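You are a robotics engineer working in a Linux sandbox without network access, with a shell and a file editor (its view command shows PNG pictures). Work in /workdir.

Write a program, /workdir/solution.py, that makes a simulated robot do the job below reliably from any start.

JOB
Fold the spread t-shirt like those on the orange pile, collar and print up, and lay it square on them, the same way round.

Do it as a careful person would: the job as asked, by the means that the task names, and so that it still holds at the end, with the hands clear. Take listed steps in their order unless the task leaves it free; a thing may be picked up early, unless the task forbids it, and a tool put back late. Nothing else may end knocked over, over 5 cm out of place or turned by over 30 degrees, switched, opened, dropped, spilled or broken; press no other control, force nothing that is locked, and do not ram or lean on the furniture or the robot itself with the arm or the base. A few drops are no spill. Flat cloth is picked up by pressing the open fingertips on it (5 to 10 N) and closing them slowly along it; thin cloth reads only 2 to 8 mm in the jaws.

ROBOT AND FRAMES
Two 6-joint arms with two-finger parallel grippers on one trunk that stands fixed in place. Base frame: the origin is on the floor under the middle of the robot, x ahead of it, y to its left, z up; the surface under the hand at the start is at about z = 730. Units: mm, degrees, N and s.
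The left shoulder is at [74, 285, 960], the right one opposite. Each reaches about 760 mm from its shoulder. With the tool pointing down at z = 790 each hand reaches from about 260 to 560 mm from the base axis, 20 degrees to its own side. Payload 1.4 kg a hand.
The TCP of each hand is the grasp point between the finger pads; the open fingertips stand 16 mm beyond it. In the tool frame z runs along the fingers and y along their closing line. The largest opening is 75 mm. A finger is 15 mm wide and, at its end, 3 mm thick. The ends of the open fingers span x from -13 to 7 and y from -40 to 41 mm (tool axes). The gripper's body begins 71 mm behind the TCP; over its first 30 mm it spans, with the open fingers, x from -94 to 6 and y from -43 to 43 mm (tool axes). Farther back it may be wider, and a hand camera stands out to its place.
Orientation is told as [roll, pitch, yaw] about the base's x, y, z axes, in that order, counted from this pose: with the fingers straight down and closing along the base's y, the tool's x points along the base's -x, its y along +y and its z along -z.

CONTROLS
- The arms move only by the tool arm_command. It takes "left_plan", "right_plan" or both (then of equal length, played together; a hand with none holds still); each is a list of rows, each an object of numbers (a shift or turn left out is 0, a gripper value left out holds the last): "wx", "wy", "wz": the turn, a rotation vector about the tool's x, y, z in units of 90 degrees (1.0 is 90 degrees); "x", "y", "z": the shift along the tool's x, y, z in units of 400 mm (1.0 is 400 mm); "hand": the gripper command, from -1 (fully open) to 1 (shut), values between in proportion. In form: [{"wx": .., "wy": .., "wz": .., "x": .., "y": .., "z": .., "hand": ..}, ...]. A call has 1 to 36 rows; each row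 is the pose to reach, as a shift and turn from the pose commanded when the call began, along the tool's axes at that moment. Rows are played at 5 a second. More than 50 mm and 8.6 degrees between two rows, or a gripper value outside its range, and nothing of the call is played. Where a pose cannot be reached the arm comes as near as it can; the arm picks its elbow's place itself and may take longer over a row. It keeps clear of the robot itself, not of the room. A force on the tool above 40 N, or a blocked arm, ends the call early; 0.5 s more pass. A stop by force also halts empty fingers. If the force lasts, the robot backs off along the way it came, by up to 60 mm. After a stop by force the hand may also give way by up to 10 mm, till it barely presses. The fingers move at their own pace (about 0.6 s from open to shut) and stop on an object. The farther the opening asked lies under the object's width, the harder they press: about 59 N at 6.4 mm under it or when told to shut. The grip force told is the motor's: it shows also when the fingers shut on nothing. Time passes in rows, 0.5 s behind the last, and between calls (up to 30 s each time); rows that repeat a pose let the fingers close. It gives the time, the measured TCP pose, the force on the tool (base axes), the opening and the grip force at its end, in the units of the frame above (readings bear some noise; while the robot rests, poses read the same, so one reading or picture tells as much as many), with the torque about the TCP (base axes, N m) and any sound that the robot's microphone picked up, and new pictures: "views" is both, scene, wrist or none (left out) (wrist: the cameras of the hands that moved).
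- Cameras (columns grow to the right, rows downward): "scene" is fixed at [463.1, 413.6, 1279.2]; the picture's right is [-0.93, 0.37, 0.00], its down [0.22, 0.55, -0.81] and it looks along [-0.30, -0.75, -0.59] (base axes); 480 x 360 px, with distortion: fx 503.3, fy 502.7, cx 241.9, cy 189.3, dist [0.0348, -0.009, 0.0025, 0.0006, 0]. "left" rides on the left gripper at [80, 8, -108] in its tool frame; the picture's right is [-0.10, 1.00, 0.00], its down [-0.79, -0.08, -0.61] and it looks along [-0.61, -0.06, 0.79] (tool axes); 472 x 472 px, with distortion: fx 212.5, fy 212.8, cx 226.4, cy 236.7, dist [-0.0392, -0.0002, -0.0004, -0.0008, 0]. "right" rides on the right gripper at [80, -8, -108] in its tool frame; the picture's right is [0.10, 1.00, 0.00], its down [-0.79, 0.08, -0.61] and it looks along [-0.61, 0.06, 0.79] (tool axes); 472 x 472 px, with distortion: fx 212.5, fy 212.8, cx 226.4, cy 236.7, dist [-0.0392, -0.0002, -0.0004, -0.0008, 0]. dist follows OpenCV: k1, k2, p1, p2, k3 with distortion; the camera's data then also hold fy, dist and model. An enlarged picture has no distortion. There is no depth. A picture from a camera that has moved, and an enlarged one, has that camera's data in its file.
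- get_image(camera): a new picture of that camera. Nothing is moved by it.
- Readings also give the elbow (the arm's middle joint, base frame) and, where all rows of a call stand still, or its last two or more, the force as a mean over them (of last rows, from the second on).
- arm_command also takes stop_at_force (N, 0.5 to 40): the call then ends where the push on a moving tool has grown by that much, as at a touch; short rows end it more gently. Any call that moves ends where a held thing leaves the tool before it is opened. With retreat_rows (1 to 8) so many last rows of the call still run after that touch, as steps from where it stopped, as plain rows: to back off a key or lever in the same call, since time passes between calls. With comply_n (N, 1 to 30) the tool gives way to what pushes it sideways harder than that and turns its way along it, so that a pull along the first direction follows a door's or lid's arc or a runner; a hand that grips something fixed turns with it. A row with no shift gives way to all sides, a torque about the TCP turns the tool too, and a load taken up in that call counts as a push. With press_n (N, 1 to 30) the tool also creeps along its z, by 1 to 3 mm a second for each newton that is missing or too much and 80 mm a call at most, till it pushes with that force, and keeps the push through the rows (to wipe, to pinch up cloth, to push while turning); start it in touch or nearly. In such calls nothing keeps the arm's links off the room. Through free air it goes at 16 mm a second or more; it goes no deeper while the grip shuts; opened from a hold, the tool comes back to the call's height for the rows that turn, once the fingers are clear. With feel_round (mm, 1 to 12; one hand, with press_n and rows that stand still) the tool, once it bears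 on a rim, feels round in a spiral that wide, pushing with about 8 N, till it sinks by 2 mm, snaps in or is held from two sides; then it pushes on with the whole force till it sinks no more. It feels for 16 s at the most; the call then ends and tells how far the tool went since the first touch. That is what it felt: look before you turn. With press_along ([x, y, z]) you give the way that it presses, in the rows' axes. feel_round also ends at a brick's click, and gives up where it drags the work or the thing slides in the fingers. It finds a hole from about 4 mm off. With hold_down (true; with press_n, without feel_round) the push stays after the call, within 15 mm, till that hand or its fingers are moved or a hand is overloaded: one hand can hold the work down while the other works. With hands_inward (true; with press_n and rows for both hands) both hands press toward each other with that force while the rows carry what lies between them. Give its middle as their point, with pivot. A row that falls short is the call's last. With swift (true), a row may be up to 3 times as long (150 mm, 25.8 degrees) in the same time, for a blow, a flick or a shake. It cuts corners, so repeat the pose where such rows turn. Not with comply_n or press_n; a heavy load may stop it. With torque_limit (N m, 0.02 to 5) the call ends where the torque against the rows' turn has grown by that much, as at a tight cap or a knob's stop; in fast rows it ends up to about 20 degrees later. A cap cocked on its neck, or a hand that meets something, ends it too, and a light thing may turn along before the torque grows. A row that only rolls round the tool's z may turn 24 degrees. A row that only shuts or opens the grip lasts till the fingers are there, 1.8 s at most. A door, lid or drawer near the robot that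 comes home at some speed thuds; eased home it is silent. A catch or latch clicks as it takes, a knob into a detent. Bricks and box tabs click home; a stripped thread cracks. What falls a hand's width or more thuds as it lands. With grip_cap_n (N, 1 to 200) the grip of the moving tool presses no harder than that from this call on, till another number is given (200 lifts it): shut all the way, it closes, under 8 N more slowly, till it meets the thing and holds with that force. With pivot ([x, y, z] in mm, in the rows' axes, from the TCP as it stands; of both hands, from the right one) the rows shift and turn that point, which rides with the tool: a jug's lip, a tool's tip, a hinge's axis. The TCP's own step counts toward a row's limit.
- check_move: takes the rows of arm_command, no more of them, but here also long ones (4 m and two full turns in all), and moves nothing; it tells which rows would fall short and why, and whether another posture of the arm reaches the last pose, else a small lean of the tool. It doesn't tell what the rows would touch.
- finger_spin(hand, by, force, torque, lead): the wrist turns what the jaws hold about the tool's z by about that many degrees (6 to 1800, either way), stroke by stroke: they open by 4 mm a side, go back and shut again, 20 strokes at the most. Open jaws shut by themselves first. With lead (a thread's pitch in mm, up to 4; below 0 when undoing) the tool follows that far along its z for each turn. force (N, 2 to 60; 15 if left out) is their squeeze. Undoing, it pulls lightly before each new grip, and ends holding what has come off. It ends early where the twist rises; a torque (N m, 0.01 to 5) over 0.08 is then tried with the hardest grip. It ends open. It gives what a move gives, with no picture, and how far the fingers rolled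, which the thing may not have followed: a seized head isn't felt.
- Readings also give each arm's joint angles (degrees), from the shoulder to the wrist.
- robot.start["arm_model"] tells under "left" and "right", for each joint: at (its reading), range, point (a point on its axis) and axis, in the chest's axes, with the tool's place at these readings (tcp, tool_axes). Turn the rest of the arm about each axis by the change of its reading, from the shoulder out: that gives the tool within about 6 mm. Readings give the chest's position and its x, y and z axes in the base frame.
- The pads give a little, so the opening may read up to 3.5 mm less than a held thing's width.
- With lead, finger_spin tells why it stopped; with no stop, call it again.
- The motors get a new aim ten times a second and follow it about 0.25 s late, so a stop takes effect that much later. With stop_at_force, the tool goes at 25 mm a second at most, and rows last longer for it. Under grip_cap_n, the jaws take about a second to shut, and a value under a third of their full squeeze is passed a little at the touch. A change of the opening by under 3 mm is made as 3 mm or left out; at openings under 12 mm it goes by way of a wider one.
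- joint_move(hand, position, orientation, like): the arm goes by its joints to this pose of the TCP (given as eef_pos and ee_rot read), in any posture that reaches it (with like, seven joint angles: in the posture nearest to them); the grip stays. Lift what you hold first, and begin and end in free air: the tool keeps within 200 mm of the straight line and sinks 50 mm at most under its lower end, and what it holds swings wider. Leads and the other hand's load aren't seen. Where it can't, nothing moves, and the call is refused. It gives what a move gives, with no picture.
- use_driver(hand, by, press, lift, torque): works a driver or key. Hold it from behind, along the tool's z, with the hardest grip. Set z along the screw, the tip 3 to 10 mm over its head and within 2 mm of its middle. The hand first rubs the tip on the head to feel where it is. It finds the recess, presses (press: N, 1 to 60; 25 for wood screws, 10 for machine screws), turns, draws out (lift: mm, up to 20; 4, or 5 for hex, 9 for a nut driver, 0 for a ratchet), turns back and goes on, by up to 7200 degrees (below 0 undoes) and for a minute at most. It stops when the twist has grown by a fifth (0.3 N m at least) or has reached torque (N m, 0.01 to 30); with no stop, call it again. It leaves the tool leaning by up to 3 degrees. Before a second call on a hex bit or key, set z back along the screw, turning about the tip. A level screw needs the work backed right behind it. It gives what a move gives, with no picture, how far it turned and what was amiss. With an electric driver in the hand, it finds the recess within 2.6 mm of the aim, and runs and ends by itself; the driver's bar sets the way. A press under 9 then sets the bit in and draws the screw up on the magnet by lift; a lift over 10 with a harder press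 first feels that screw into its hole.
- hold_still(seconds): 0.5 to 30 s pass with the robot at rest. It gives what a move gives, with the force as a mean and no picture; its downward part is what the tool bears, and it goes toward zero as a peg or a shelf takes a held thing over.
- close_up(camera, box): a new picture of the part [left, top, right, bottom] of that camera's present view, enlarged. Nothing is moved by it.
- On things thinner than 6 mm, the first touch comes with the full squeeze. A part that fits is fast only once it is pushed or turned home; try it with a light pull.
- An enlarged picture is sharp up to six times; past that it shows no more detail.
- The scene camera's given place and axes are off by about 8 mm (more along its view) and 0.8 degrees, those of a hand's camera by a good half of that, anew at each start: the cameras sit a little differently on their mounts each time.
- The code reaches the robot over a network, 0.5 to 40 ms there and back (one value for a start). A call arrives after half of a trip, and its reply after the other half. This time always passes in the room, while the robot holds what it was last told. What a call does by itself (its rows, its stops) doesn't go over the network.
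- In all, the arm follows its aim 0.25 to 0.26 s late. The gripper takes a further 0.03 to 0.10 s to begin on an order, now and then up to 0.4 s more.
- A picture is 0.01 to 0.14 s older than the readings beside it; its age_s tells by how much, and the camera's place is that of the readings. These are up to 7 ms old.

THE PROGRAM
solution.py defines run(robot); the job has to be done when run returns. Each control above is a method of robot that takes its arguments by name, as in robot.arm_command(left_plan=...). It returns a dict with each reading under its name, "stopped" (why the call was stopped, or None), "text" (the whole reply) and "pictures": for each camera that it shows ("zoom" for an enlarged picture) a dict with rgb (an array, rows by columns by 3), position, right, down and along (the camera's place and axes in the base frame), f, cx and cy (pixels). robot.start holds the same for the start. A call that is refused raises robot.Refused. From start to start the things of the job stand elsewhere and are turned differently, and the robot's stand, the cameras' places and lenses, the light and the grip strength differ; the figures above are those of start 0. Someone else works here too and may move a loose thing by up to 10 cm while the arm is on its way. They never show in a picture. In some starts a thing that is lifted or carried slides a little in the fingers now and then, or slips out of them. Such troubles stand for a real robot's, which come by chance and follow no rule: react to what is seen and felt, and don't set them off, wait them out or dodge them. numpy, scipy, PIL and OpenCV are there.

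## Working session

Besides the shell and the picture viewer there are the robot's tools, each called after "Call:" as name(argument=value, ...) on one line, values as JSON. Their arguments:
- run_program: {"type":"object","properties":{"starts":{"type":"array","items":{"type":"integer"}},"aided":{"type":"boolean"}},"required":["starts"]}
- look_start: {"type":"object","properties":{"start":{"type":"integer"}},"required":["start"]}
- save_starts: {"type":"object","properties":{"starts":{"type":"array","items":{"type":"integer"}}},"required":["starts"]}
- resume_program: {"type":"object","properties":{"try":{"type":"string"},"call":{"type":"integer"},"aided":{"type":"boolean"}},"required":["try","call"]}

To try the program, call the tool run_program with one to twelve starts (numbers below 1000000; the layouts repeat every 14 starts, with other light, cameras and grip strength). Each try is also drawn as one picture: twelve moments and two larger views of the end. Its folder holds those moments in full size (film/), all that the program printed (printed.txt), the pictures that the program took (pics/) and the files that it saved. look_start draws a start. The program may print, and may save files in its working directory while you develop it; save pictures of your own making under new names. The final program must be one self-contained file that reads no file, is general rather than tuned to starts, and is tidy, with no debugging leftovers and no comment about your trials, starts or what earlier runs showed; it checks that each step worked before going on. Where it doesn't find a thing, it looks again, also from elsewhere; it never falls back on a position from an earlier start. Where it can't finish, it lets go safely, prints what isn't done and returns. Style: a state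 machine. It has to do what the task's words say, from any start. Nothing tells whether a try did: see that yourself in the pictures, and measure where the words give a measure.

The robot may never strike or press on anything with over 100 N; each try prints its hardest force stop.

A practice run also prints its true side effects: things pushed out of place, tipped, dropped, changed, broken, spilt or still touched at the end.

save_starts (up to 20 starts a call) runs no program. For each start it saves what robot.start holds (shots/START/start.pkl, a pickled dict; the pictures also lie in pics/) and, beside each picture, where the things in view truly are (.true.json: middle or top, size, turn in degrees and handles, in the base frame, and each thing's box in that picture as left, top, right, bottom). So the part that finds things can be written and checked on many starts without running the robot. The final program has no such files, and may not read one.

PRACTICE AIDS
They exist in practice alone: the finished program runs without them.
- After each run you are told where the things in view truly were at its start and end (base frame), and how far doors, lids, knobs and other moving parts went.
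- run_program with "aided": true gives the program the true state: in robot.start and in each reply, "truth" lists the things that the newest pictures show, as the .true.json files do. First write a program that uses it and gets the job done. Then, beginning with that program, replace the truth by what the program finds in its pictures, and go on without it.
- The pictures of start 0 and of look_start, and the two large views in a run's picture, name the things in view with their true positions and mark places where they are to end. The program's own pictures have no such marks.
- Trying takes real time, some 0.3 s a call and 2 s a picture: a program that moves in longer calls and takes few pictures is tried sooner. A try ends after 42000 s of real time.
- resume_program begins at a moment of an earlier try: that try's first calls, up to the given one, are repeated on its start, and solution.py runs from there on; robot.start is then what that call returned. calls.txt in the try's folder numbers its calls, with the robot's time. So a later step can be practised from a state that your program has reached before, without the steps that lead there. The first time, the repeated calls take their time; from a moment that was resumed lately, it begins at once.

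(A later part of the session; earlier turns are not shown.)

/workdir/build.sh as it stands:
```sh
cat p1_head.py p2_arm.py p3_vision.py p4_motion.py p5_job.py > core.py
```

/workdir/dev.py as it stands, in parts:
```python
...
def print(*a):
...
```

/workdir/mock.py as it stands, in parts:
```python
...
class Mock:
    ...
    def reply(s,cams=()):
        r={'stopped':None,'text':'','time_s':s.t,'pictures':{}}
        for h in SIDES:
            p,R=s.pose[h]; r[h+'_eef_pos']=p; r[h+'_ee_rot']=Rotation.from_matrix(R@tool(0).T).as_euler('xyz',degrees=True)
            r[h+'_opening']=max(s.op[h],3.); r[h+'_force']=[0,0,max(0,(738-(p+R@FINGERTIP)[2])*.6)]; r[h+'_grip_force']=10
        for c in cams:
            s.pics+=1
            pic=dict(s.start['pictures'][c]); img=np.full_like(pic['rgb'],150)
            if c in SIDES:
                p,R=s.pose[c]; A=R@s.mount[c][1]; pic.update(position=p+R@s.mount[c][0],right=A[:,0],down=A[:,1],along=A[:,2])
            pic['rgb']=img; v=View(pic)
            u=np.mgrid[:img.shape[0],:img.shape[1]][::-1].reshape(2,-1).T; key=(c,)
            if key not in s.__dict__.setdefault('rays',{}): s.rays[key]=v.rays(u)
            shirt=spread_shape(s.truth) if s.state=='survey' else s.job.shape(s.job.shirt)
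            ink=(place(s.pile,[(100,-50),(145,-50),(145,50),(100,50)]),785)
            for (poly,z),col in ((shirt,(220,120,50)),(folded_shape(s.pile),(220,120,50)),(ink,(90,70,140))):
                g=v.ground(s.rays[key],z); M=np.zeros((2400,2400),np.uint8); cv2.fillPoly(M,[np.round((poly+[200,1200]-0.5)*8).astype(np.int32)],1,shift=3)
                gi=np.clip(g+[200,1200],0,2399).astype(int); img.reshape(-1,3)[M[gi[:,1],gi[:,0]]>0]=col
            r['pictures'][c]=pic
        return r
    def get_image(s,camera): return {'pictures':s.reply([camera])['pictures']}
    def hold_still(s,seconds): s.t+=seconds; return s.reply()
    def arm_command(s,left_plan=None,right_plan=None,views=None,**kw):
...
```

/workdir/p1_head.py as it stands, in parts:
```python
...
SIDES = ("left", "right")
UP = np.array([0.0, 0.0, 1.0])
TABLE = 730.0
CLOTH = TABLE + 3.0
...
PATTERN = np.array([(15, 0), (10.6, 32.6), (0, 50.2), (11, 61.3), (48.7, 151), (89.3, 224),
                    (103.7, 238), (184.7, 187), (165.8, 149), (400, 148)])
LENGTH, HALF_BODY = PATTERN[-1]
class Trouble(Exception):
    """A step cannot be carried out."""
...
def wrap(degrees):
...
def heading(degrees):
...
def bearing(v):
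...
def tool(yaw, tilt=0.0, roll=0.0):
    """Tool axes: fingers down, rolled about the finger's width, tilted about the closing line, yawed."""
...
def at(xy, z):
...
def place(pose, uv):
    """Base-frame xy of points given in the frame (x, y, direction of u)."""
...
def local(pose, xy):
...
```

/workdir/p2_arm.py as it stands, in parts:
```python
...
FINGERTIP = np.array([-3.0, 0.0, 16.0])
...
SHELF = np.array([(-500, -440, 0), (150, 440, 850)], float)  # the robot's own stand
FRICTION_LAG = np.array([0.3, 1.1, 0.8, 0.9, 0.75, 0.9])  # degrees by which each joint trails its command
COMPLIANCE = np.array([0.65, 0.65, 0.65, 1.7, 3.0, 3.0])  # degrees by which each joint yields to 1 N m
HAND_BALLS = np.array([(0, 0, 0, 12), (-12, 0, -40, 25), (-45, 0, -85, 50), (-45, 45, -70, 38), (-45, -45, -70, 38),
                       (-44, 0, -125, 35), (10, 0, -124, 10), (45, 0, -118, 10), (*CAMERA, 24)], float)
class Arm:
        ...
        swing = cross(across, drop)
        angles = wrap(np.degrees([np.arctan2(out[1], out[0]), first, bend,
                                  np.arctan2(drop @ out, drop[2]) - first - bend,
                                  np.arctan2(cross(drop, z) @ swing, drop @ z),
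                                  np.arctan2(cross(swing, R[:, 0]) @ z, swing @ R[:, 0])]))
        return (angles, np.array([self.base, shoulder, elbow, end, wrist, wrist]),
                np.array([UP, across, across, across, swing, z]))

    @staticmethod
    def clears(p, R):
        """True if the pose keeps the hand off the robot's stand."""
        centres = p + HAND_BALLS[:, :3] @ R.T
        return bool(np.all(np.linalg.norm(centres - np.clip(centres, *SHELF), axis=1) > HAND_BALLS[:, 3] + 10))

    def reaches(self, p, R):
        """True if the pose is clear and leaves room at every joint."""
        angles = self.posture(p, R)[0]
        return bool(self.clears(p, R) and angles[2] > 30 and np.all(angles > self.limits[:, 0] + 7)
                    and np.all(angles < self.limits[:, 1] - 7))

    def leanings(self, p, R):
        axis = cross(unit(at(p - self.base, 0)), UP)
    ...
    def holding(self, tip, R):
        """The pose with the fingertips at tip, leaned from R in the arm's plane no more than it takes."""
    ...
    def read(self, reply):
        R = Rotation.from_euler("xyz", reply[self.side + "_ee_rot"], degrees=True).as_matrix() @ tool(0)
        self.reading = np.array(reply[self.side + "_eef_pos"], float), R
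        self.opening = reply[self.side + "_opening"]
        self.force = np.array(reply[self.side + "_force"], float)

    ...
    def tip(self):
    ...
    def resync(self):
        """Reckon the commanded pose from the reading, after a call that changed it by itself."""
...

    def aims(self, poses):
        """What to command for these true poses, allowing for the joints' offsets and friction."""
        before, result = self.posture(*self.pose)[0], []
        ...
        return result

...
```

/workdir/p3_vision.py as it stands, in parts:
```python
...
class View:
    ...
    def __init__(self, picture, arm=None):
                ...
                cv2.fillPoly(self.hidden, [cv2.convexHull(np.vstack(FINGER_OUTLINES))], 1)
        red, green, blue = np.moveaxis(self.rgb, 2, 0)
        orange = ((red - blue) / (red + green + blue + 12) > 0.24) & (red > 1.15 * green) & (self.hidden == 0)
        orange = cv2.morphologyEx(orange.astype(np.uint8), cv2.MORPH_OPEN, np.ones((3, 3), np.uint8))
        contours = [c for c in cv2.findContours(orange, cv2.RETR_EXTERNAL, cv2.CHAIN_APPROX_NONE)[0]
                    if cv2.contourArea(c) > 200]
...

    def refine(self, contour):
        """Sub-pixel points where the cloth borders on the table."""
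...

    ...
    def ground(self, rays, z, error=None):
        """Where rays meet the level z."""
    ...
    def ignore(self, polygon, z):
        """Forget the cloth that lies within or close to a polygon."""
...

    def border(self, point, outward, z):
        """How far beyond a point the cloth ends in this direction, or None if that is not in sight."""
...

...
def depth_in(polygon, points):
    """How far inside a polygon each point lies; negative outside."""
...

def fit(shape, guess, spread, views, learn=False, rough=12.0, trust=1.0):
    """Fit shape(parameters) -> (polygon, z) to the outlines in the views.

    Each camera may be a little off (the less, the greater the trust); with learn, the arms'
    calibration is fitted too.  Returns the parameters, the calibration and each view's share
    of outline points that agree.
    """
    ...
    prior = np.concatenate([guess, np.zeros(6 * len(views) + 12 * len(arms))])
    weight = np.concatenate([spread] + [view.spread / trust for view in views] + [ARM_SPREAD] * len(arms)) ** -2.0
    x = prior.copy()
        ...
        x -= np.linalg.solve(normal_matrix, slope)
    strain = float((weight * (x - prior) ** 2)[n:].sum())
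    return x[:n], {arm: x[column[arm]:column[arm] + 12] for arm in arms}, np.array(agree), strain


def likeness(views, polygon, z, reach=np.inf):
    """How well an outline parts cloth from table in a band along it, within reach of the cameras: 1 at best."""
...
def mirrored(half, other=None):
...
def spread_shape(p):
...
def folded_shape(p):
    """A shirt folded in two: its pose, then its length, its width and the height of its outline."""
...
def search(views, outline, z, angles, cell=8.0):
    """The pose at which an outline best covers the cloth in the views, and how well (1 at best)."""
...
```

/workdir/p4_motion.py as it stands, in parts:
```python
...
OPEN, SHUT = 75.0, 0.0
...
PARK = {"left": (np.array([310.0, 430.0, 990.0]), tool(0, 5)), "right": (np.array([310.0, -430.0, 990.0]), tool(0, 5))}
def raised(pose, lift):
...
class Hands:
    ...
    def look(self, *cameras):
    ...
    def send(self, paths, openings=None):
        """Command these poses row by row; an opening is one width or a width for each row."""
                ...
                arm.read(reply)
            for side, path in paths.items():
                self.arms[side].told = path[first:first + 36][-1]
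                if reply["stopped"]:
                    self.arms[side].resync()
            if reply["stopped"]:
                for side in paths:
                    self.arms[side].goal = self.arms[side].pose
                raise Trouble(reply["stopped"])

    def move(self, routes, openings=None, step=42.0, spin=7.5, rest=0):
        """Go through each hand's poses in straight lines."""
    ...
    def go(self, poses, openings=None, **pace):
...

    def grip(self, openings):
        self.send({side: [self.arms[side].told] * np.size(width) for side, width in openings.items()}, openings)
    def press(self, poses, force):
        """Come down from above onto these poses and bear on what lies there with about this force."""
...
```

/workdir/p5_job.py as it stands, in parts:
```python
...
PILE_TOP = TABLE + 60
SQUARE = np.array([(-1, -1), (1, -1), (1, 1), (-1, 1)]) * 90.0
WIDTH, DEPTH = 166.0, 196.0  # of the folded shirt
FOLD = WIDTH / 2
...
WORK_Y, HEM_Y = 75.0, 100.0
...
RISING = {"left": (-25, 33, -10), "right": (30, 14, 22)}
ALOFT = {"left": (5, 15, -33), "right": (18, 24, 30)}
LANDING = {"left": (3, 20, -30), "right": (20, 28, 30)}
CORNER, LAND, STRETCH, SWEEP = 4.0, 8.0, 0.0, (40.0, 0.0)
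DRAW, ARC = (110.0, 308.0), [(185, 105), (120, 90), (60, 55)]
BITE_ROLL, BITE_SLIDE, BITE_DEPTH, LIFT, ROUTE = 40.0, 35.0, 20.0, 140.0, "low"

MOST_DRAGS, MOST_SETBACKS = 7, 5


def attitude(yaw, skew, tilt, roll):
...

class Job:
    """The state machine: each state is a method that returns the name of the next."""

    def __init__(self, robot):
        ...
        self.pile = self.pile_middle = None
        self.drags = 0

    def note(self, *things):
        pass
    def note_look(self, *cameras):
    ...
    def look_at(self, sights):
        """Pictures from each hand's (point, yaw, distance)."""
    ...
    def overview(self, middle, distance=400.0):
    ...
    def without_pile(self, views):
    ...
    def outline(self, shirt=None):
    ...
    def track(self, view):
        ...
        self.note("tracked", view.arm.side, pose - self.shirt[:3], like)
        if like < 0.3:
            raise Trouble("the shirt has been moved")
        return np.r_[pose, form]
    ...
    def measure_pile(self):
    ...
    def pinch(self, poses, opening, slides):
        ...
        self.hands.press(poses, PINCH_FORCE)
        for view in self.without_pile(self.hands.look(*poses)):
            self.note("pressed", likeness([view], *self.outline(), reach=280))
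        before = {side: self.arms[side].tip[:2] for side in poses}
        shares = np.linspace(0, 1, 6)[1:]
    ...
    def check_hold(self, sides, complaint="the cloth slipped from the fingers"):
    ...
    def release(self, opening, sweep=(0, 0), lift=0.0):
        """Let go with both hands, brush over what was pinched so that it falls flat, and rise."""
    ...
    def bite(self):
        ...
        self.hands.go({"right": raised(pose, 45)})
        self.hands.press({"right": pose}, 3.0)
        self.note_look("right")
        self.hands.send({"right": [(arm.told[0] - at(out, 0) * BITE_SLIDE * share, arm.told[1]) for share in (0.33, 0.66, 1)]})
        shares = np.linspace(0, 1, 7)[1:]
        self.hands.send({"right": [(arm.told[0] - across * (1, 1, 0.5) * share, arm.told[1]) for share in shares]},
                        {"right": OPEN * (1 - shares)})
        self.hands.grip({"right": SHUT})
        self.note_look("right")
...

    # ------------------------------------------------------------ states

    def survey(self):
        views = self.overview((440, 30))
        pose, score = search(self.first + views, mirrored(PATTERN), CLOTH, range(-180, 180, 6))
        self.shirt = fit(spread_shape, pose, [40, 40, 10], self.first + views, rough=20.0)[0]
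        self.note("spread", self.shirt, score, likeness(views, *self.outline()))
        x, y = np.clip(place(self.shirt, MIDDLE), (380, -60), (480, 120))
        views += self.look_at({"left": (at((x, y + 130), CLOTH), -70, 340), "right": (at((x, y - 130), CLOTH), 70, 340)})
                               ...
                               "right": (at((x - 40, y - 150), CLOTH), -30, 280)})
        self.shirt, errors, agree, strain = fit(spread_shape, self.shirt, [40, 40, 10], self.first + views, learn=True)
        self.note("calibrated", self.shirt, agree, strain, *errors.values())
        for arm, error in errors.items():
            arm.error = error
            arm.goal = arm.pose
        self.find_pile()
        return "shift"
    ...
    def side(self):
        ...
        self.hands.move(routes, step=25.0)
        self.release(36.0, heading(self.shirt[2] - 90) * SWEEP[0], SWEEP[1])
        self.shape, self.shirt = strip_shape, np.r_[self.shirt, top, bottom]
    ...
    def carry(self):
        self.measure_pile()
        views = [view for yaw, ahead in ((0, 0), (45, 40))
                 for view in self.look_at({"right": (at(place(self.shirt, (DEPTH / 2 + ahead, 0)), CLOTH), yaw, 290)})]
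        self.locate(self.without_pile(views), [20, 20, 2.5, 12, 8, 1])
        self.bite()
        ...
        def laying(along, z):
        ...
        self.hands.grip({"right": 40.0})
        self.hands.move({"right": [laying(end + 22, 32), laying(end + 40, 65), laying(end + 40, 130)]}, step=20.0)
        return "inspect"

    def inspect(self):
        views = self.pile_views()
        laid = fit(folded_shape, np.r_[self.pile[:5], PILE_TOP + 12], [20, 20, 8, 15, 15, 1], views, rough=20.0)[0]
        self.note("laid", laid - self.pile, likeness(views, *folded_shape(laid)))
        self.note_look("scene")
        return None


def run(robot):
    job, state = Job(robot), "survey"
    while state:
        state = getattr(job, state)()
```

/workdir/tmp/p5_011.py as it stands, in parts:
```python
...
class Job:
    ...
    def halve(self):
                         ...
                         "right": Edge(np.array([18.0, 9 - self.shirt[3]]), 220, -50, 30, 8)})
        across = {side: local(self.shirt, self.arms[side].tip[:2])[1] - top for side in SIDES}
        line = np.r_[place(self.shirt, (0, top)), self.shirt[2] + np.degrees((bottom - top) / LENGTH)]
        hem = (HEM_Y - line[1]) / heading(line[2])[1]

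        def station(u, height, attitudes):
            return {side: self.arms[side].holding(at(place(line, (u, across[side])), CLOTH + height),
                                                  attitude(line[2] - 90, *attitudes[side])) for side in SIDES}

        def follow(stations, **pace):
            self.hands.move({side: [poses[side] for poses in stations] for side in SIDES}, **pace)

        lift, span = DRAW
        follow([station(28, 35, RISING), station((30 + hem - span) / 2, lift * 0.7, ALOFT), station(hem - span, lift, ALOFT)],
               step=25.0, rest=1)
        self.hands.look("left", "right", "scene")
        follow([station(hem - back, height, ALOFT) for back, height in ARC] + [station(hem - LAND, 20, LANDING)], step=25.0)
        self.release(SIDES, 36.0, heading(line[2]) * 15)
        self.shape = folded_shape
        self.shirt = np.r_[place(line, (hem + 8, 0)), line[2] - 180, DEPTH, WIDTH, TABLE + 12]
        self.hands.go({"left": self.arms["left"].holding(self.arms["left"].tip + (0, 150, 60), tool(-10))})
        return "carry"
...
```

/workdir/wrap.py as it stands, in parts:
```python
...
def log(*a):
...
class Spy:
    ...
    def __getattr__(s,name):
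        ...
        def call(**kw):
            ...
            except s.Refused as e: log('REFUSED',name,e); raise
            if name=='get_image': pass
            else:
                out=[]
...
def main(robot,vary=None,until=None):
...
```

View /workdir/tmp/a.png

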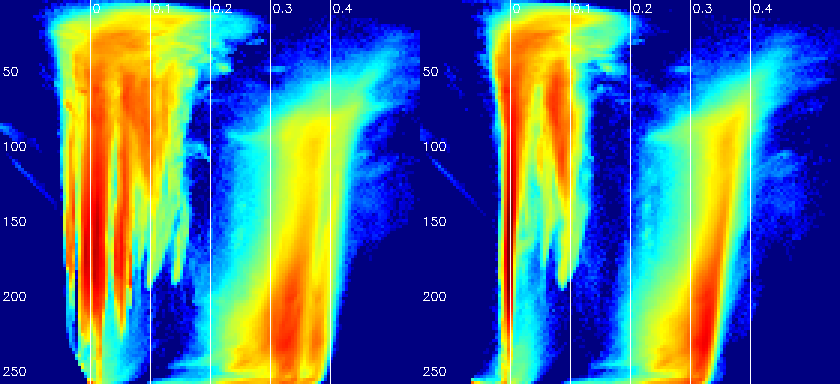

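```bash
cd /workdir && cp p5_job.py tmp/p5_012.py && python - <<'EOF'
import re
def sub(s,a,b):
    assert s.count(a)==1,(s.count(a),a); return s.replace(a,b)
s=open('p3_vision.py').read()
s=sub(s,'''        red, green, blue = np.moveaxis(self.rgb, 2, 0)
        orange = ((red - blue) / (red + green + blue + 12) > 0.24) & (red > 1.15 * green) & (self.hidden == 0)
        orange = cv2.morphologyEx(orange.astype(np.uint8), cv2.MORPH_OPEN, np.ones((3, 3), np.uint8))
''','''        orange = self.orange()
''')
s=sub(s,'''    def refine(self, contour):''','''    def orange(self):
        """The pixels that are much warmer than the grey table; glare pales the cloth, so bright ones need less."""
        red, green, blue = np.moveaxis(self.rgb, 2, 0)
        warmth = (red - blue) / (red + green + blue + 12)
        grey = (warmth < 0.14) & (red + green + blue > 200) & (self.hidden == 0)
        cast = np.median(warmth[grey]) if grey.sum() > 500 else 0.0
        least = cast + np.interp(red, [40, 100, 190, 235], [0.25, 0.19, 0.165, 0.125])
        found = (warmth > least) & (red > 1.08 * green) & (self.hidden == 0)
        return cv2.morphologyEx(found.astype(np.uint8), cv2.MORPH_OPEN, np.ones((3, 3), np.uint8))

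    def refine(self, contour):''')
s=sub(s,'''    def border(self, point, outward, z):''','''    def keep_edges(self, polygon, z):
        """Forget the outline points that lie outside a polygon."""
        self.edge = self.edge[depth_in(polygon, self.ground(self.edge, z)) > 0]

    def border(self, point, outward, z):''')
s=sub(s,'''    strain = float((weight * (x - prior) ** 2)[n:].sum())
    return x[:n], {arm: x[column[arm]:column[arm] + 12] for arm in arms}, np.array(agree), strain''','''    return x[:n], {arm: x[column[arm]:column[arm] + 12] for arm in arms}, np.array(agree)''')
s=sub(s,"learn=False, rough=12.0, trust=1.0):","learn=False, rough=12.0):")
s=sub(s,'''    Each camera may be a little off (the less, the greater the trust); with learn, the arms'
    calibration is fitted too.  Returns the parameters, the calibration and each view's share
    of outline points that agree.''','''    Each camera may be a little off; with learn, the arms' calibration is fitted too.  Returns
    the parameters, the calibration and each view's share of outline points that agree.''')
s=sub(s,"view.spread / trust for","view.spread for")
open('p3_vision.py','w').write(s)

s=open('p2_arm.py').read()
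s=sub(s,'''    @staticmethod
    def clears(p, R):
        """True if the pose keeps the hand off the robot's stand."""
        centres = p + HAND_BALLS[:, :3] @ R.T
        return bool(np.all(np.linalg.norm(centres - np.clip(centres, *SHELF), axis=1) > HAND_BALLS[:, 3] + 10))
''','''    def clears(self, p, R):
        """True if the pose keeps the hand off the robot's stand and off the foot of its own arm."""
        centres = p + HAND_BALLS[:, :3] @ R.T
        stand = np.linalg.norm(centres - np.clip(centres, *SHELF), axis=1)
        foot = np.linalg.norm((centres - self.base)[:, :2], axis=1) - FOOT_RADIUS
        return bool(np.all(np.minimum(stand, foot) > HAND_BALLS[:, 3] + 10))
''')
s=sub(s,"FRICTION_LAG =","FOOT_RADIUS = 45.0\nFRICTION_LAG =")
s=sub(s,'''        self.opening = reply[''','''        self.angles = reply[self.side + "_joint angles"]
        self.opening = reply[''')
s=re.sub(r'    def resync\(self\):.*?\n\n    def aims','    def aims',s,flags=re.S)
open('p2_arm.py','w').write(s)

s=open('p4_motion.py').read()
s=sub(s,'''            for side, path in paths.items():
                self.arms[side].told = path[first:first + 36][-1]
                if reply["stopped"]:
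                    self.arms[side].resync()
            if reply["stopped"]:
                for side in paths:
                    self.arms[side].goal = self.arms[side].pose
                raise Trouble(reply["stopped"])
''','''            ended_early = reply["stopped"] or next((key for key in reply if "out of reach" in key), None)
            for side, path in paths.items():
                self.arms[side].told = self.arms[side].reading if ended_early else path[first:first + 36][-1]
            if ended_early:
                for side in paths:
                    self.arms[side].goal = self.arms[side].pose
                raise Trouble(ended_early)
''')
s=sub(s,'''    def grip(self, openings):''','''    def reset(self):
        """Command each arm, in free air, to where it reads, so that its commanded pose is known exactly."""
        for side, arm in self.arms.items():
            p, R = arm.told = arm.reading
            orientation = Rotation.from_matrix(R @ tool(0).T).as_euler("xyz", degrees=True)
            arm.read(self.robot.joint_move(hand=side, position=p.tolist(), orientation=orientation.tolist(), like=arm.angles))
            arm.goal = arm.pose

    def grip(self, openings):''')
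open('p4_motion.py','w').write(s)

s=open('p5_job.py').read()
s=sub(s,'''CORNER, LAND, STRETCH, SWEEP = 4.0, 8.0, 0.0, (40.0, 0.0)
DRAW, ARC = (110.0, 308.0), [(185, 105), (120, 90), (60, 55)]
BITE_ROLL, BITE_SLIDE, BITE_DEPTH, LIFT, ROUTE = 40.0, 35.0, 20.0, 140.0, "low"
''','''# The shoulders' way, as distance from the hem and height: the draw, on to the top of the arc, and down.
DRAW, ARC_UP, ARC_DOWN, LANDED = (262, 150), [(185, 150), (140, 135)], [(100, 105), (68, 62)], (48, 20)
CORNER = 7.0
BITE_ROLL, BITE_SLIDE, BITE_DEPTH, BITE_CLEARANCE = 40.0, 32.0, 18.0, 4.0
LIFT, ARCH = 140.0, [(40, 78), (110, 38)]
''')
s=sub(s,"MOST_DRAGS, MOST_SETBACKS = 7, 5\n",'''SURVEY_SPOTS = [(440, 30), (490, 110), (400, -50)]
PILE_SPOTS = [(360, -420), (460, -320), (330, -550)]
MOST_DRAGS, MOST_SETBACKS = 8, 5

# The form that each state works on, its nominal sizes, and the directions in which it may lie.
FORMS = {"shift": (spread_shape, [], range(-180, 180, 6)),
         "side": (flipped_shape, [FOLD] * 2, range(60, 121, 6)),
         "halve": (strip_shape, [FOLD] * 4, range(60, 121, 6)),
         "carry": (folded_shape, [DEPTH, WIDTH, CLOTH + 12], range(-180, 180, 6))}
LEFT_TO_DO = {"survey": "the shirt is not folded", "shift": "the shirt is not folded", "flip": "the shirt is not folded",
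              "side": "the shirt is only partly folded", "halve": "the shirt is only partly folded",
              "carry": "the shirt is not on the pile", "inspect": "the shirt does not lie square on the pile"}
''')
s=sub(s,"WIDTH, DEPTH = 166.0, 196.0","WIDTH, DEPTH = 168.0, 185.0")
s=sub(s,'''class Job:
    """The state''','''def find_folded(view, form):
    """The folded shirt of about this form that a view shows print up, or None; the print tells which end is which."""
    pose = search([view], *folded_shape(np.r_[0, 0, 0, form]), range(0, 360, 10), 6.0)[0]
    middle = place(pose, (form[0] / 2, 0))
    ink = view.ink(middle, form[2])
    if ink is None:
        return None
    angle = wrap(pose[2] + 90 * np.round(wrap(bearing(ink - middle) - pose[2]) / 90))
    return np.r_[middle - heading(angle) * form[0] / 2, angle, form]


class Job:
    """The state''')
s=sub(s,'''        self.drags = 0

    def note(''','''        self.drags, self.setbacks = 0, []

    def step(self, state):
        """Carry out one state; trouble leads to recover, and too much of it to give_up."""
        try:
            return getattr(self, state)()
        except (Trouble, self.hands.robot.Refused) as trouble:
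            print(f"{state}: {trouble}")
            self.note("TROUBLE", trouble)
            self.setbacks.append(state)
            if state == "give_up":
                return None
            return "recover" if len(self.setbacks) < MOST_SETBACKS else "give_up"

    def note(''')
s=re.sub(r'    def find_pile\(self\):.*?    # -+ handling','''    def pile_view(self, middle, second=False):
        return self.look_at({"right": (at(middle, PILE_TOP), *((-50, 270) if second else (0, 340)))})[0]

    def find_pile(self):
        """Measure the pile's top shirt, looking first where the pile was last seen."""
        for spot in ([] if self.pile is None else [self.pile_middle]) + PILE_SPOTS:
            views = [self.pile_view(spot)]
            views[0].ignore(*self.outline())
            guess = find_folded(views[0], PILE_FORM)
            if guess is None:
                continue
            views.append(self.pile_view(place(guess, (guess[3] / 2, 0)), second=True))
            views[1].ignore(*self.outline())
            pile = fit(folded_shape, guess, [20, 20, 10, 10, 10, 2], views)[0]
            self.note("pile", pile, likeness(views, *folded_shape(pile)))
            if likeness(views, *folded_shape(pile)) > 0.75:
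                self.pile, self.pile_middle = pile, place(pile, (pile[3] / 2, 0))
                return
        raise Trouble("the pile is not to be seen")

    def hem_line(self, line):
        """The frame at the middle of the hem, as both hands see it while they hold the shoulders over it."""
        views = self.hands.look(*SIDES)
        hem = np.r_[place(line, (LENGTH, 0)), line[2]]
        half = self.shirt[[4, 6]].mean()
        for view in views:
            view.keep_edges(place(hem, [(-120, -half - 45), (50, -half - 45), (50, half + 45), (-120, half + 45)]), CLOTH + 3)
        end = np.array([(-300, -half), (0, -half), (0, half), (-300, half)])
        found, _, agree = fit(lambda p: (place(p, end), CLOTH + 3), hem, [12, 18, 4], views, rough=20.0)
        self.note("hem", found, found - hem, agree, [len(view.edge) for view in views])
        return found

    # ------------------------------------------------------------ handling''',s,flags=re.S)
s=sub(s,"SQUARE = np","PILE_FORM = [187.0, 166.0, PILE_TOP - 4]\nSQUARE = np")
s=sub(s,'''        for view in self.without_pile(self.hands.look(*poses)):
            self.note("pressed", likeness([view], *self.outline(), reach=280))
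''','''        like = max(likeness([view], *self.outline(), reach=280) for view in self.without_pile(self.hands.look(*poses)))
        self.note("pressed", like)
        if like < 0.4:
            raise Trouble("the shirt has been moved")
''')
s=sub(s,"        if like < 0.3:\n","        if like < 0.45:\n")
s=sub(s,'''        self.hands.press({"right": pose}, 3.0)
        self.note_look("right")
        self.hands.send({"right": [(arm.told[0] - at(out, 0) * BITE_SLIDE * share, arm.told[1]) for share in (0.33, 0.66, 1)]})
''','''        self.hands.press({"right": pose}, 3.0)
        skimming = raised(pose, arm.tip[2] - (pose[0] + pose[1] @ FINGERTIP)[2] + BITE_CLEARANCE)
        self.hands.go({"right": raised(skimming, 12)})
        self.hands.go({"right": skimming})
        self.note_look("right")
        self.hands.go({"right": (skimming[0] - at(out, 0) * BITE_SLIDE, skimming[1])}, step=12.0)
''')
s=sub(s,'across * (1, 1, 0.5) * share','across * (1, 1, 0.75) * share')
s=sub(s,'''    # ------------------------------------------------------------ states

    def survey(self):
        views = self.overview((440, 30))
        pose, score = search(self.first + views, mirrored(PATTERN), CLOTH, range(-180, 180, 6))
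        self.shirt = fit(spread_shape, pose, [40, 40, 10], self.first + views, rough=20.0)[0]
        self.note("spread", self.shirt, score, likeness(views, *self.outline()))
''','''    def let_go(self):
        """Set down what is held, open the hands and take them up and away."""
        def tips(height):
            return {side: self.arms[side].holding(at(self.arms[side].tip, height(self.arms[side].tip)), self.arms[side].goal[1])
                    for side in held or SIDES}

        def resting(tip):
            over_pile = self.pile is not None and np.linalg.norm(tip[:2] - self.pile_middle) < 190
            return min(tip[2] + 3, (PILE_TOP if over_pile else TABLE) + 30)

        held = [side for side, arm in self.arms.items() if 1.0 <= arm.opening < 15]
        if held:
            self.hands.go(tips(resting), step=25.0)
            self.hands.grip(dict.fromkeys(held, 40.0))
        held = []
        self.hands.go(tips(lambda tip: max(tip[2], PILE_TOP + 110)), step=28.0)
        self.hands.reset()
        self.hands.go(PARK, dict.fromkeys(SIDES, OPEN))

    # ------------------------------------------------------------ states

    def survey(self):
        first, self.first = self.first, []
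        for spot in SURVEY_SPOTS:
            views = self.overview(spot)
            pose = search(views, mirrored(PATTERN), CLOTH, range(-180, 180, 6))[0]
            self.shirt, _, agree = fit(spread_shape, pose, [40, 40, 10], views, rough=20.0)
            self.note("spread", self.shirt, agree, likeness(views, *self.outline()))
            if likeness(views, *self.outline()) > 0.5:
                break
        else:
            raise Trouble("no spread shirt is to be seen")
''')
s=sub(s,'''        self.shirt, errors, agree, strain = fit(spread_shape, self.shirt, [40, 40, 10], self.first + views, learn=True)
        self.note("calibrated", self.shirt, agree, strain, *errors.values())
''','''        self.shirt, errors, agree = fit(spread_shape, self.shirt, [40, 40, 10], first + views, learn=True)
        self.note("calibrated", self.shirt, agree, *errors.values())
        if any(share < 0.6 for share, view in zip(agree, first + views) if view.arm and len(view.edge) > 60):
            raise Trouble("the pictures of the shirt do not agree")
''')
s=sub(s,"heading(self.shirt[2] - 90) * SWEEP[0], SWEEP[1])","heading(self.shirt[2] - 90) * 40)")
s=re.sub(r'        across = \{side: local\(self.shirt, self.arms\[side\].tip\[:2\]\)\[1\] - top \+.*?        self.hands.go\(\{"left": self.arms','''        across = {side: local(self.shirt, self.arms[side].tip[:2])[1] - top for side in SIDES}
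        line = np.r_[place(self.shirt, (0, top)), self.shirt[2] + np.degrees((bottom - top) / LENGTH)]
        draw = LENGTH - (HEM_Y - line[1]) / heading(line[2])[1]
        hem = np.r_[place(line, (LENGTH - draw, 0)), line[2]]

        def follow(stations, **pace):
            self.hands.move({side: [self.arms[side].holding(at(place(hem, (-back, across[side])), CLOTH + height),
                                                            attitude(hem[2] - 90, *attitudes[side]))
                                    for back, height, attitudes in stations] for side in SIDES}, step=25.0, **pace)
            self.check_hold(SIDES)

        lifted = LENGTH - draw - 28
        follow([(lifted, 35, RISING), ((lifted + DRAW[0]) / 2, DRAW[1] * 0.7, ALOFT), (*DRAW, ALOFT), (*DRAW, ALOFT)]
               + [(*point, ALOFT) for point in ARC_UP], rest=1)
        hem = self.find_hem(hem)
        follow([(*point, ALOFT) for point in ARC_DOWN] + [(*LANDED, LANDING)])
        self.release(36.0, heading(hem[2]) * 15, 25.0)
        self.shape = folded_shape
        self.shirt = np.r_[hem[:2], hem[2] - 180, DEPTH, width + 4, CLOTH + 12]
        self.hands.go({"left": self.arms''',s,flags=re.S)
s=sub(s,"def hem_line(self, line):","def find_hem(self, hem):")
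s=sub(s,"        hem = np.r_[place(line, (LENGTH, 0)), line[2]]\n","")
s=sub(s,"self.measure_pile()","self.find_pile()")
s=sub(s,"[20, 20, 2.5, 12, 8, 1]","[20, 20, 5, 12, 8, 1]")
s=re.sub(r'        end = \(self.pile\[3\].*?        self.hands.move\(\{"right": \[arm.holding\(at\(xy, TABLE','''        end = self.pile[3] - BITE_DEPTH
        route = [(start + out * 25, 25, 0), (place(self.pile, (-105, -160)), 35, 0.1), (place(self.pile, (-125, -50)), 50, 0.55),
                 (place(self.pile, (-90, v)), LIFT * 0.8, 0.95), (place(self.pile, (-20, v)), LIFT, 1)]
        lay = ARCH + [(end - 20, 26), (end, 18)]
        self.hands.move({"right": [arm.holding(at(xy, TABLE''',s,flags=re.S)
s=sub(s,'''        self.hands.move({"right": [laying(end + 22, 32), laying(end + 40, 65), laying(end + 40, 130)]}, step=20.0)
''','''        p, R = arm.goal
        back = p + R @ FINGERTIP - R[:, 2] * 40 + at(heading(self.pile[2]), 0) * 8
        self.hands.move({"right": [arm.holding(back, R), arm.holding(back + UP * 90, R)]}, step=20.0)
''')
s=re.sub(r'    def inspect\(self\):.*','''    def inspect(self):
        views = [self.pile_view(self.pile_middle), self.pile_view(self.pile_middle, second=True)]
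        laid = fit(folded_shape, np.r_[self.pile[:5], PILE_TOP + 12], [20, 20, 8, 15, 15, 1], views, rough=20.0)[0]
        self.note("laid", laid - self.pile, likeness(views, *folded_shape(laid)))
        self.note_look("scene")
        return None

    def recover(self):
        """Let go, see what form the shirt is in, and go on from there."""
        self.let_go()
        if self.pile is None:
            return "survey"
        for spot in SURVEY_SPOTS:
            views, found = self.without_pile(self.overview(spot)), []
            for state, (shape, sizes, angles) in FORMS.items():
                shirt = np.r_[search(views, *shape(np.r_[0, 0, 0, sizes]), angles)[0], sizes]
                shirt = fit(shape, shirt, [20, 20, 6] + [8] * len(sizes), views, rough=20.0)[0]
                found.append((likeness(views, *shape(shirt)), state, shape, shirt))
            self.note("forms", *[(state, round(like, 2)) for like, state, _, _ in found])
            like, state, shape, shirt = max(found, key=lambda entry: entry[0])
            if like > 0.75:
                self.shape, self.shirt = shape, shirt
                return state
        return "inspect" if {"carry", "inspect"} & set(self.setbacks) else "give_up"

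    def give_up(self):
        print("Not done:", next(LEFT_TO_DO[state] for state in reversed(self.setbacks) if state in LEFT_TO_DO))
        self.let_go()
        return None


def run(robot):
    job, state = Job(robot), "survey"
    while state:
        state = job.step(state)
''',s,flags=re.S)
open('p5_job.py','w').write(s)
s=open('mock.py').read()
s=s.replace("r[h+'_grip_force']=10","r[h+'_grip_force']=10; r[h+'_joint angles']=[0]*7")
s=s.replace("    def hold_still","    def joint_move(s,**kw): return s.reply()\n    def hold_still")
s=s.replace("            shirt=spread_shape(s.truth) if s.state=='survey' else s.job.shape(s.job.shirt)","            shirt=spread_shape(s.truth) if s.state=='survey' else s.job.shape(s.job.shirt)")
open('mock.py','w').write(s)
s=open('wrap.py').read()
s=s.replace("            if name=='get_image': pass","            if name=='get_image': pass\n            elif name=='joint_move': log('  joint_move',kw['hand'],rep['stopped'])")
open('wrap.py','w').write(s)
EOF
cat > solution.py <<'EOF'
import sys; sys.path.insert(0,'/workdir')
import wrap, core
LOW=dict(DRAW=(288,125),ARC_UP=[(190,132),(140,122)],ARC_DOWN=[(100,98),(68,60)])
HI=dict(ARC_UP=[(185,160),(140,150)],ARC_DOWN=[(95,122),(60,75)])
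AR=dict(ARCH=[(50,102),(110,72)])
MD=dict(ARCH=[(45,85),(110,55)])
V={0:dict(),1:dict(LOW,**MD),2:dict(AR),3:dict(HI,LANDED=(38,20),**MD),4:dict(LOW,LANDED=(56,20),**AR),5:dict(LANDED=(38,20),**MD),
   6:dict(HI,BITE_CLEARANCE=6,**AR),7:dict(LOW,BITE_CLEARANCE=2),8:dict(AR,CORNER=10),9:dict(HI,CORNER=10,**MD),10:dict(LOW,LANDED=(38,20),CORNER=10),11:dict(MD,BITE_SLIDE=40)}
D={k:getattr(core,k) for v in V.values() for k in v}
def vary(s):
    v=V.get(s%14,{})
    for k,x in {**D,**v}.items(): setattr(core,k,x)
    return {k:x for k,x in v.items()}
def run(robot): wrap.main(robot,vary)
EOF
sh build.sh; VARY=1 timeout 560 python mock.py q 0 1 2 3 4 5 6 > tmp/m1.txt 2>&1 & VARY=1 timeout 560 python mock.py q 7 8 9 10 11 12 13 > tmp/m2.txt 2>&1; wait; cat tmp/m1.txt tmp/m2.txt | cut -c1-200
```

```text
flip: the left hand cannot reach [ 222.  233. 1045.]
flip: the left hand cannot reach [ 222.  232. 1045.]
flip: the left hand cannot reach [ 222.  232. 1045.]
flip: the left hand cannot reach [ 222.  232. 1045.]
0 t=103 calls 73 pics 52 survey:46 shift:160 flip:72 recover:88
flip: the left hand cannot reach [ 222.  231. 1045.]
flip: the left hand cannot reach [ 222.  232. 1045.]
flip: the left hand cannot reach [ 222.  231. 1045.]
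flip: the left hand cannot reach [ 222.  232. 1045.]
1 t=106 calls 75 pics 52 survey:62 shift:165 flip:80 recover:100
flip: the left hand cannot reach [ 222.  234. 1045.]
flip: the left hand cannot reach [ 222.  235. 1045.]
flip: the left hand cannot reach [ 222.  232. 1045.]
flip: the left hand cannot reach [ 222.  234. 1045.]
2 t=107 calls 76 pics 52 survey:48 shift:163 flip:80 recover:82
flip: the left hand cannot reach [ 222.  232. 1045.]
flip: the left hand cannot reach [ 222.  231. 1045.]
flip: the left hand cannot reach [ 222.  232. 1045.]
flip: the left hand cannot reach [ 222.  231. 1045.]
3 t=103 calls 73 pics 52 survey:73 shift:167 flip:72 recover:90
flip: the left hand cannot reach [ 222.  234. 1045.]
flip: the left hand cannot reach [ 222.  233. 1045.]
flip: the left hand cannot reach [ 222.  233. 1045.]
flip: the left hand cannot reach [ 222.  233. 1045.]
4 t=104 calls 75 pics 52 survey:47 shift:163 flip:58 recover:81
flip: the left hand cannot reach [ 222.  232. 1045.]
flip: the left hand cannot reach [ 222.  233. 1045.]
flip: the left hand cannot reach [ 222.  232. 1045.]
flip: the left hand cannot reach [ 222.  233. 1045.]
5 t=102 calls 72 pics 52 survey:74 shift:166 flip:74 recover:93
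flip: the left hand cannot reach [ 222.  232. 1045.]
flip: the left hand cannot reach [ 222.  232. 1045.]
flip: the left hand cannot reach [ 222.  232. 1045.]
flip: the left hand cannot reach [ 222.  232. 1045.]
6 t=108 calls 80 pics 52 survey:82 shift:168 flip:54 recover:81
flip: the left hand cannot reach [ 222.  229. 1045.]
flip: the left hand cannot reach [ 222.  229. 1045.]
flip: the left hand cannot reach [ 222.  229. 1045.]
flip: the left hand cannot reach [ 222.  231. 1045.]
7 t=108 calls 76 pics 52 survey:54 shift:166 flip:78 recover:87
flip: the left hand cannot reach [ 222.  230. 1045.]
flip: the left hand cannot reach [ 222.  230. 1045.]
flip: the left hand cannot reach [ 222.  230. 1045.]
flip: the left hand cannot reach [ 222.  230. 1045.]
8 t=104 calls 76 pics 52 survey:58 shift:128 flip:69 recover:92
flip: the left hand cannot reach [ 222.  230. 1045.]
flip: the left hand cannot reach [ 222.  230. 1045.]
flip: the left hand cannot reach [ 222.  230. 1045.]
flip: the left hand cannot reach [ 222.  230. 1045.]
9 t=104 calls 75 pics 52 survey:46 shift:164 flip:86 recover:98
flip: the left hand cannot reach [ 222.  231. 1045.]
flip: the left hand cannot reach [ 222.  232. 1045.]
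flip: the left hand cannot reach [ 222.  232. 1045.]
flip: the left hand cannot reach [ 222.  233. 1045.]
10 t=104 calls 79 pics 52 survey:60 shift:162 flip:81 recover:98
flip: the left hand cannot reach [ 222.  231. 1045.]
flip: the left hand cannot reach [ 222.  231. 1045.]
flip: the left hand cannot reach [ 222.  231. 1045.]
flip: the left hand cannot reach [ 222.  231. 1045.]
11 t=107 calls 77 pics 52 survey:67 shift:165 flip:102 recover:111
flip: the left hand cannot reach [ 222.  229. 1045.]
flip: the left hand cannot reach [ 222.  229. 1045.]
flip: the left hand cannot reach [ 222.  229. 1045.]
flip: the left hand cannot reach [ 222.  229. 1045.]
12 t=105 calls 75 pics 52 survey:43 shift:163 flip:67 recover:76
flip: the left hand cannot reach [ 222.  229. 1045.]
flip: the left hand cannot reach [ 222.  230. 1045.]
flip: the left hand cannot reach [ 222.  230. 1045.]
flip: the left hand cannot reach [ 222.  229. 1045.]
13 t=104 calls 75 pics 52 survey:40 shift:155 flip:81 recover:91
```

```bash
cd /workdir; ls; wc -l p*.py
```

```text
__pycache__
build.sh
cal.py
cal2.py
cal3.py
core.py
dev.py
kin.py
mock.py
mont.py
p1_head.py
p2_arm.py
p3_vision.py
p4_motion.py
p5_job.py
per.py
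pics
runs
shots
show.py
solution.py
stage.py
start0
t1.py
t10.py
t2.py
t3.py
t4.py
t5.py
t6.py
t7.py
t8.py
t9.py
tmp
vis.py
wrap.py
   85 p1_head.py
  161 p2_arm.py
  264 p3_vision.py
   98 p4_motion.py
  498 p5_job.py
   60 per.py
 1166 total
```

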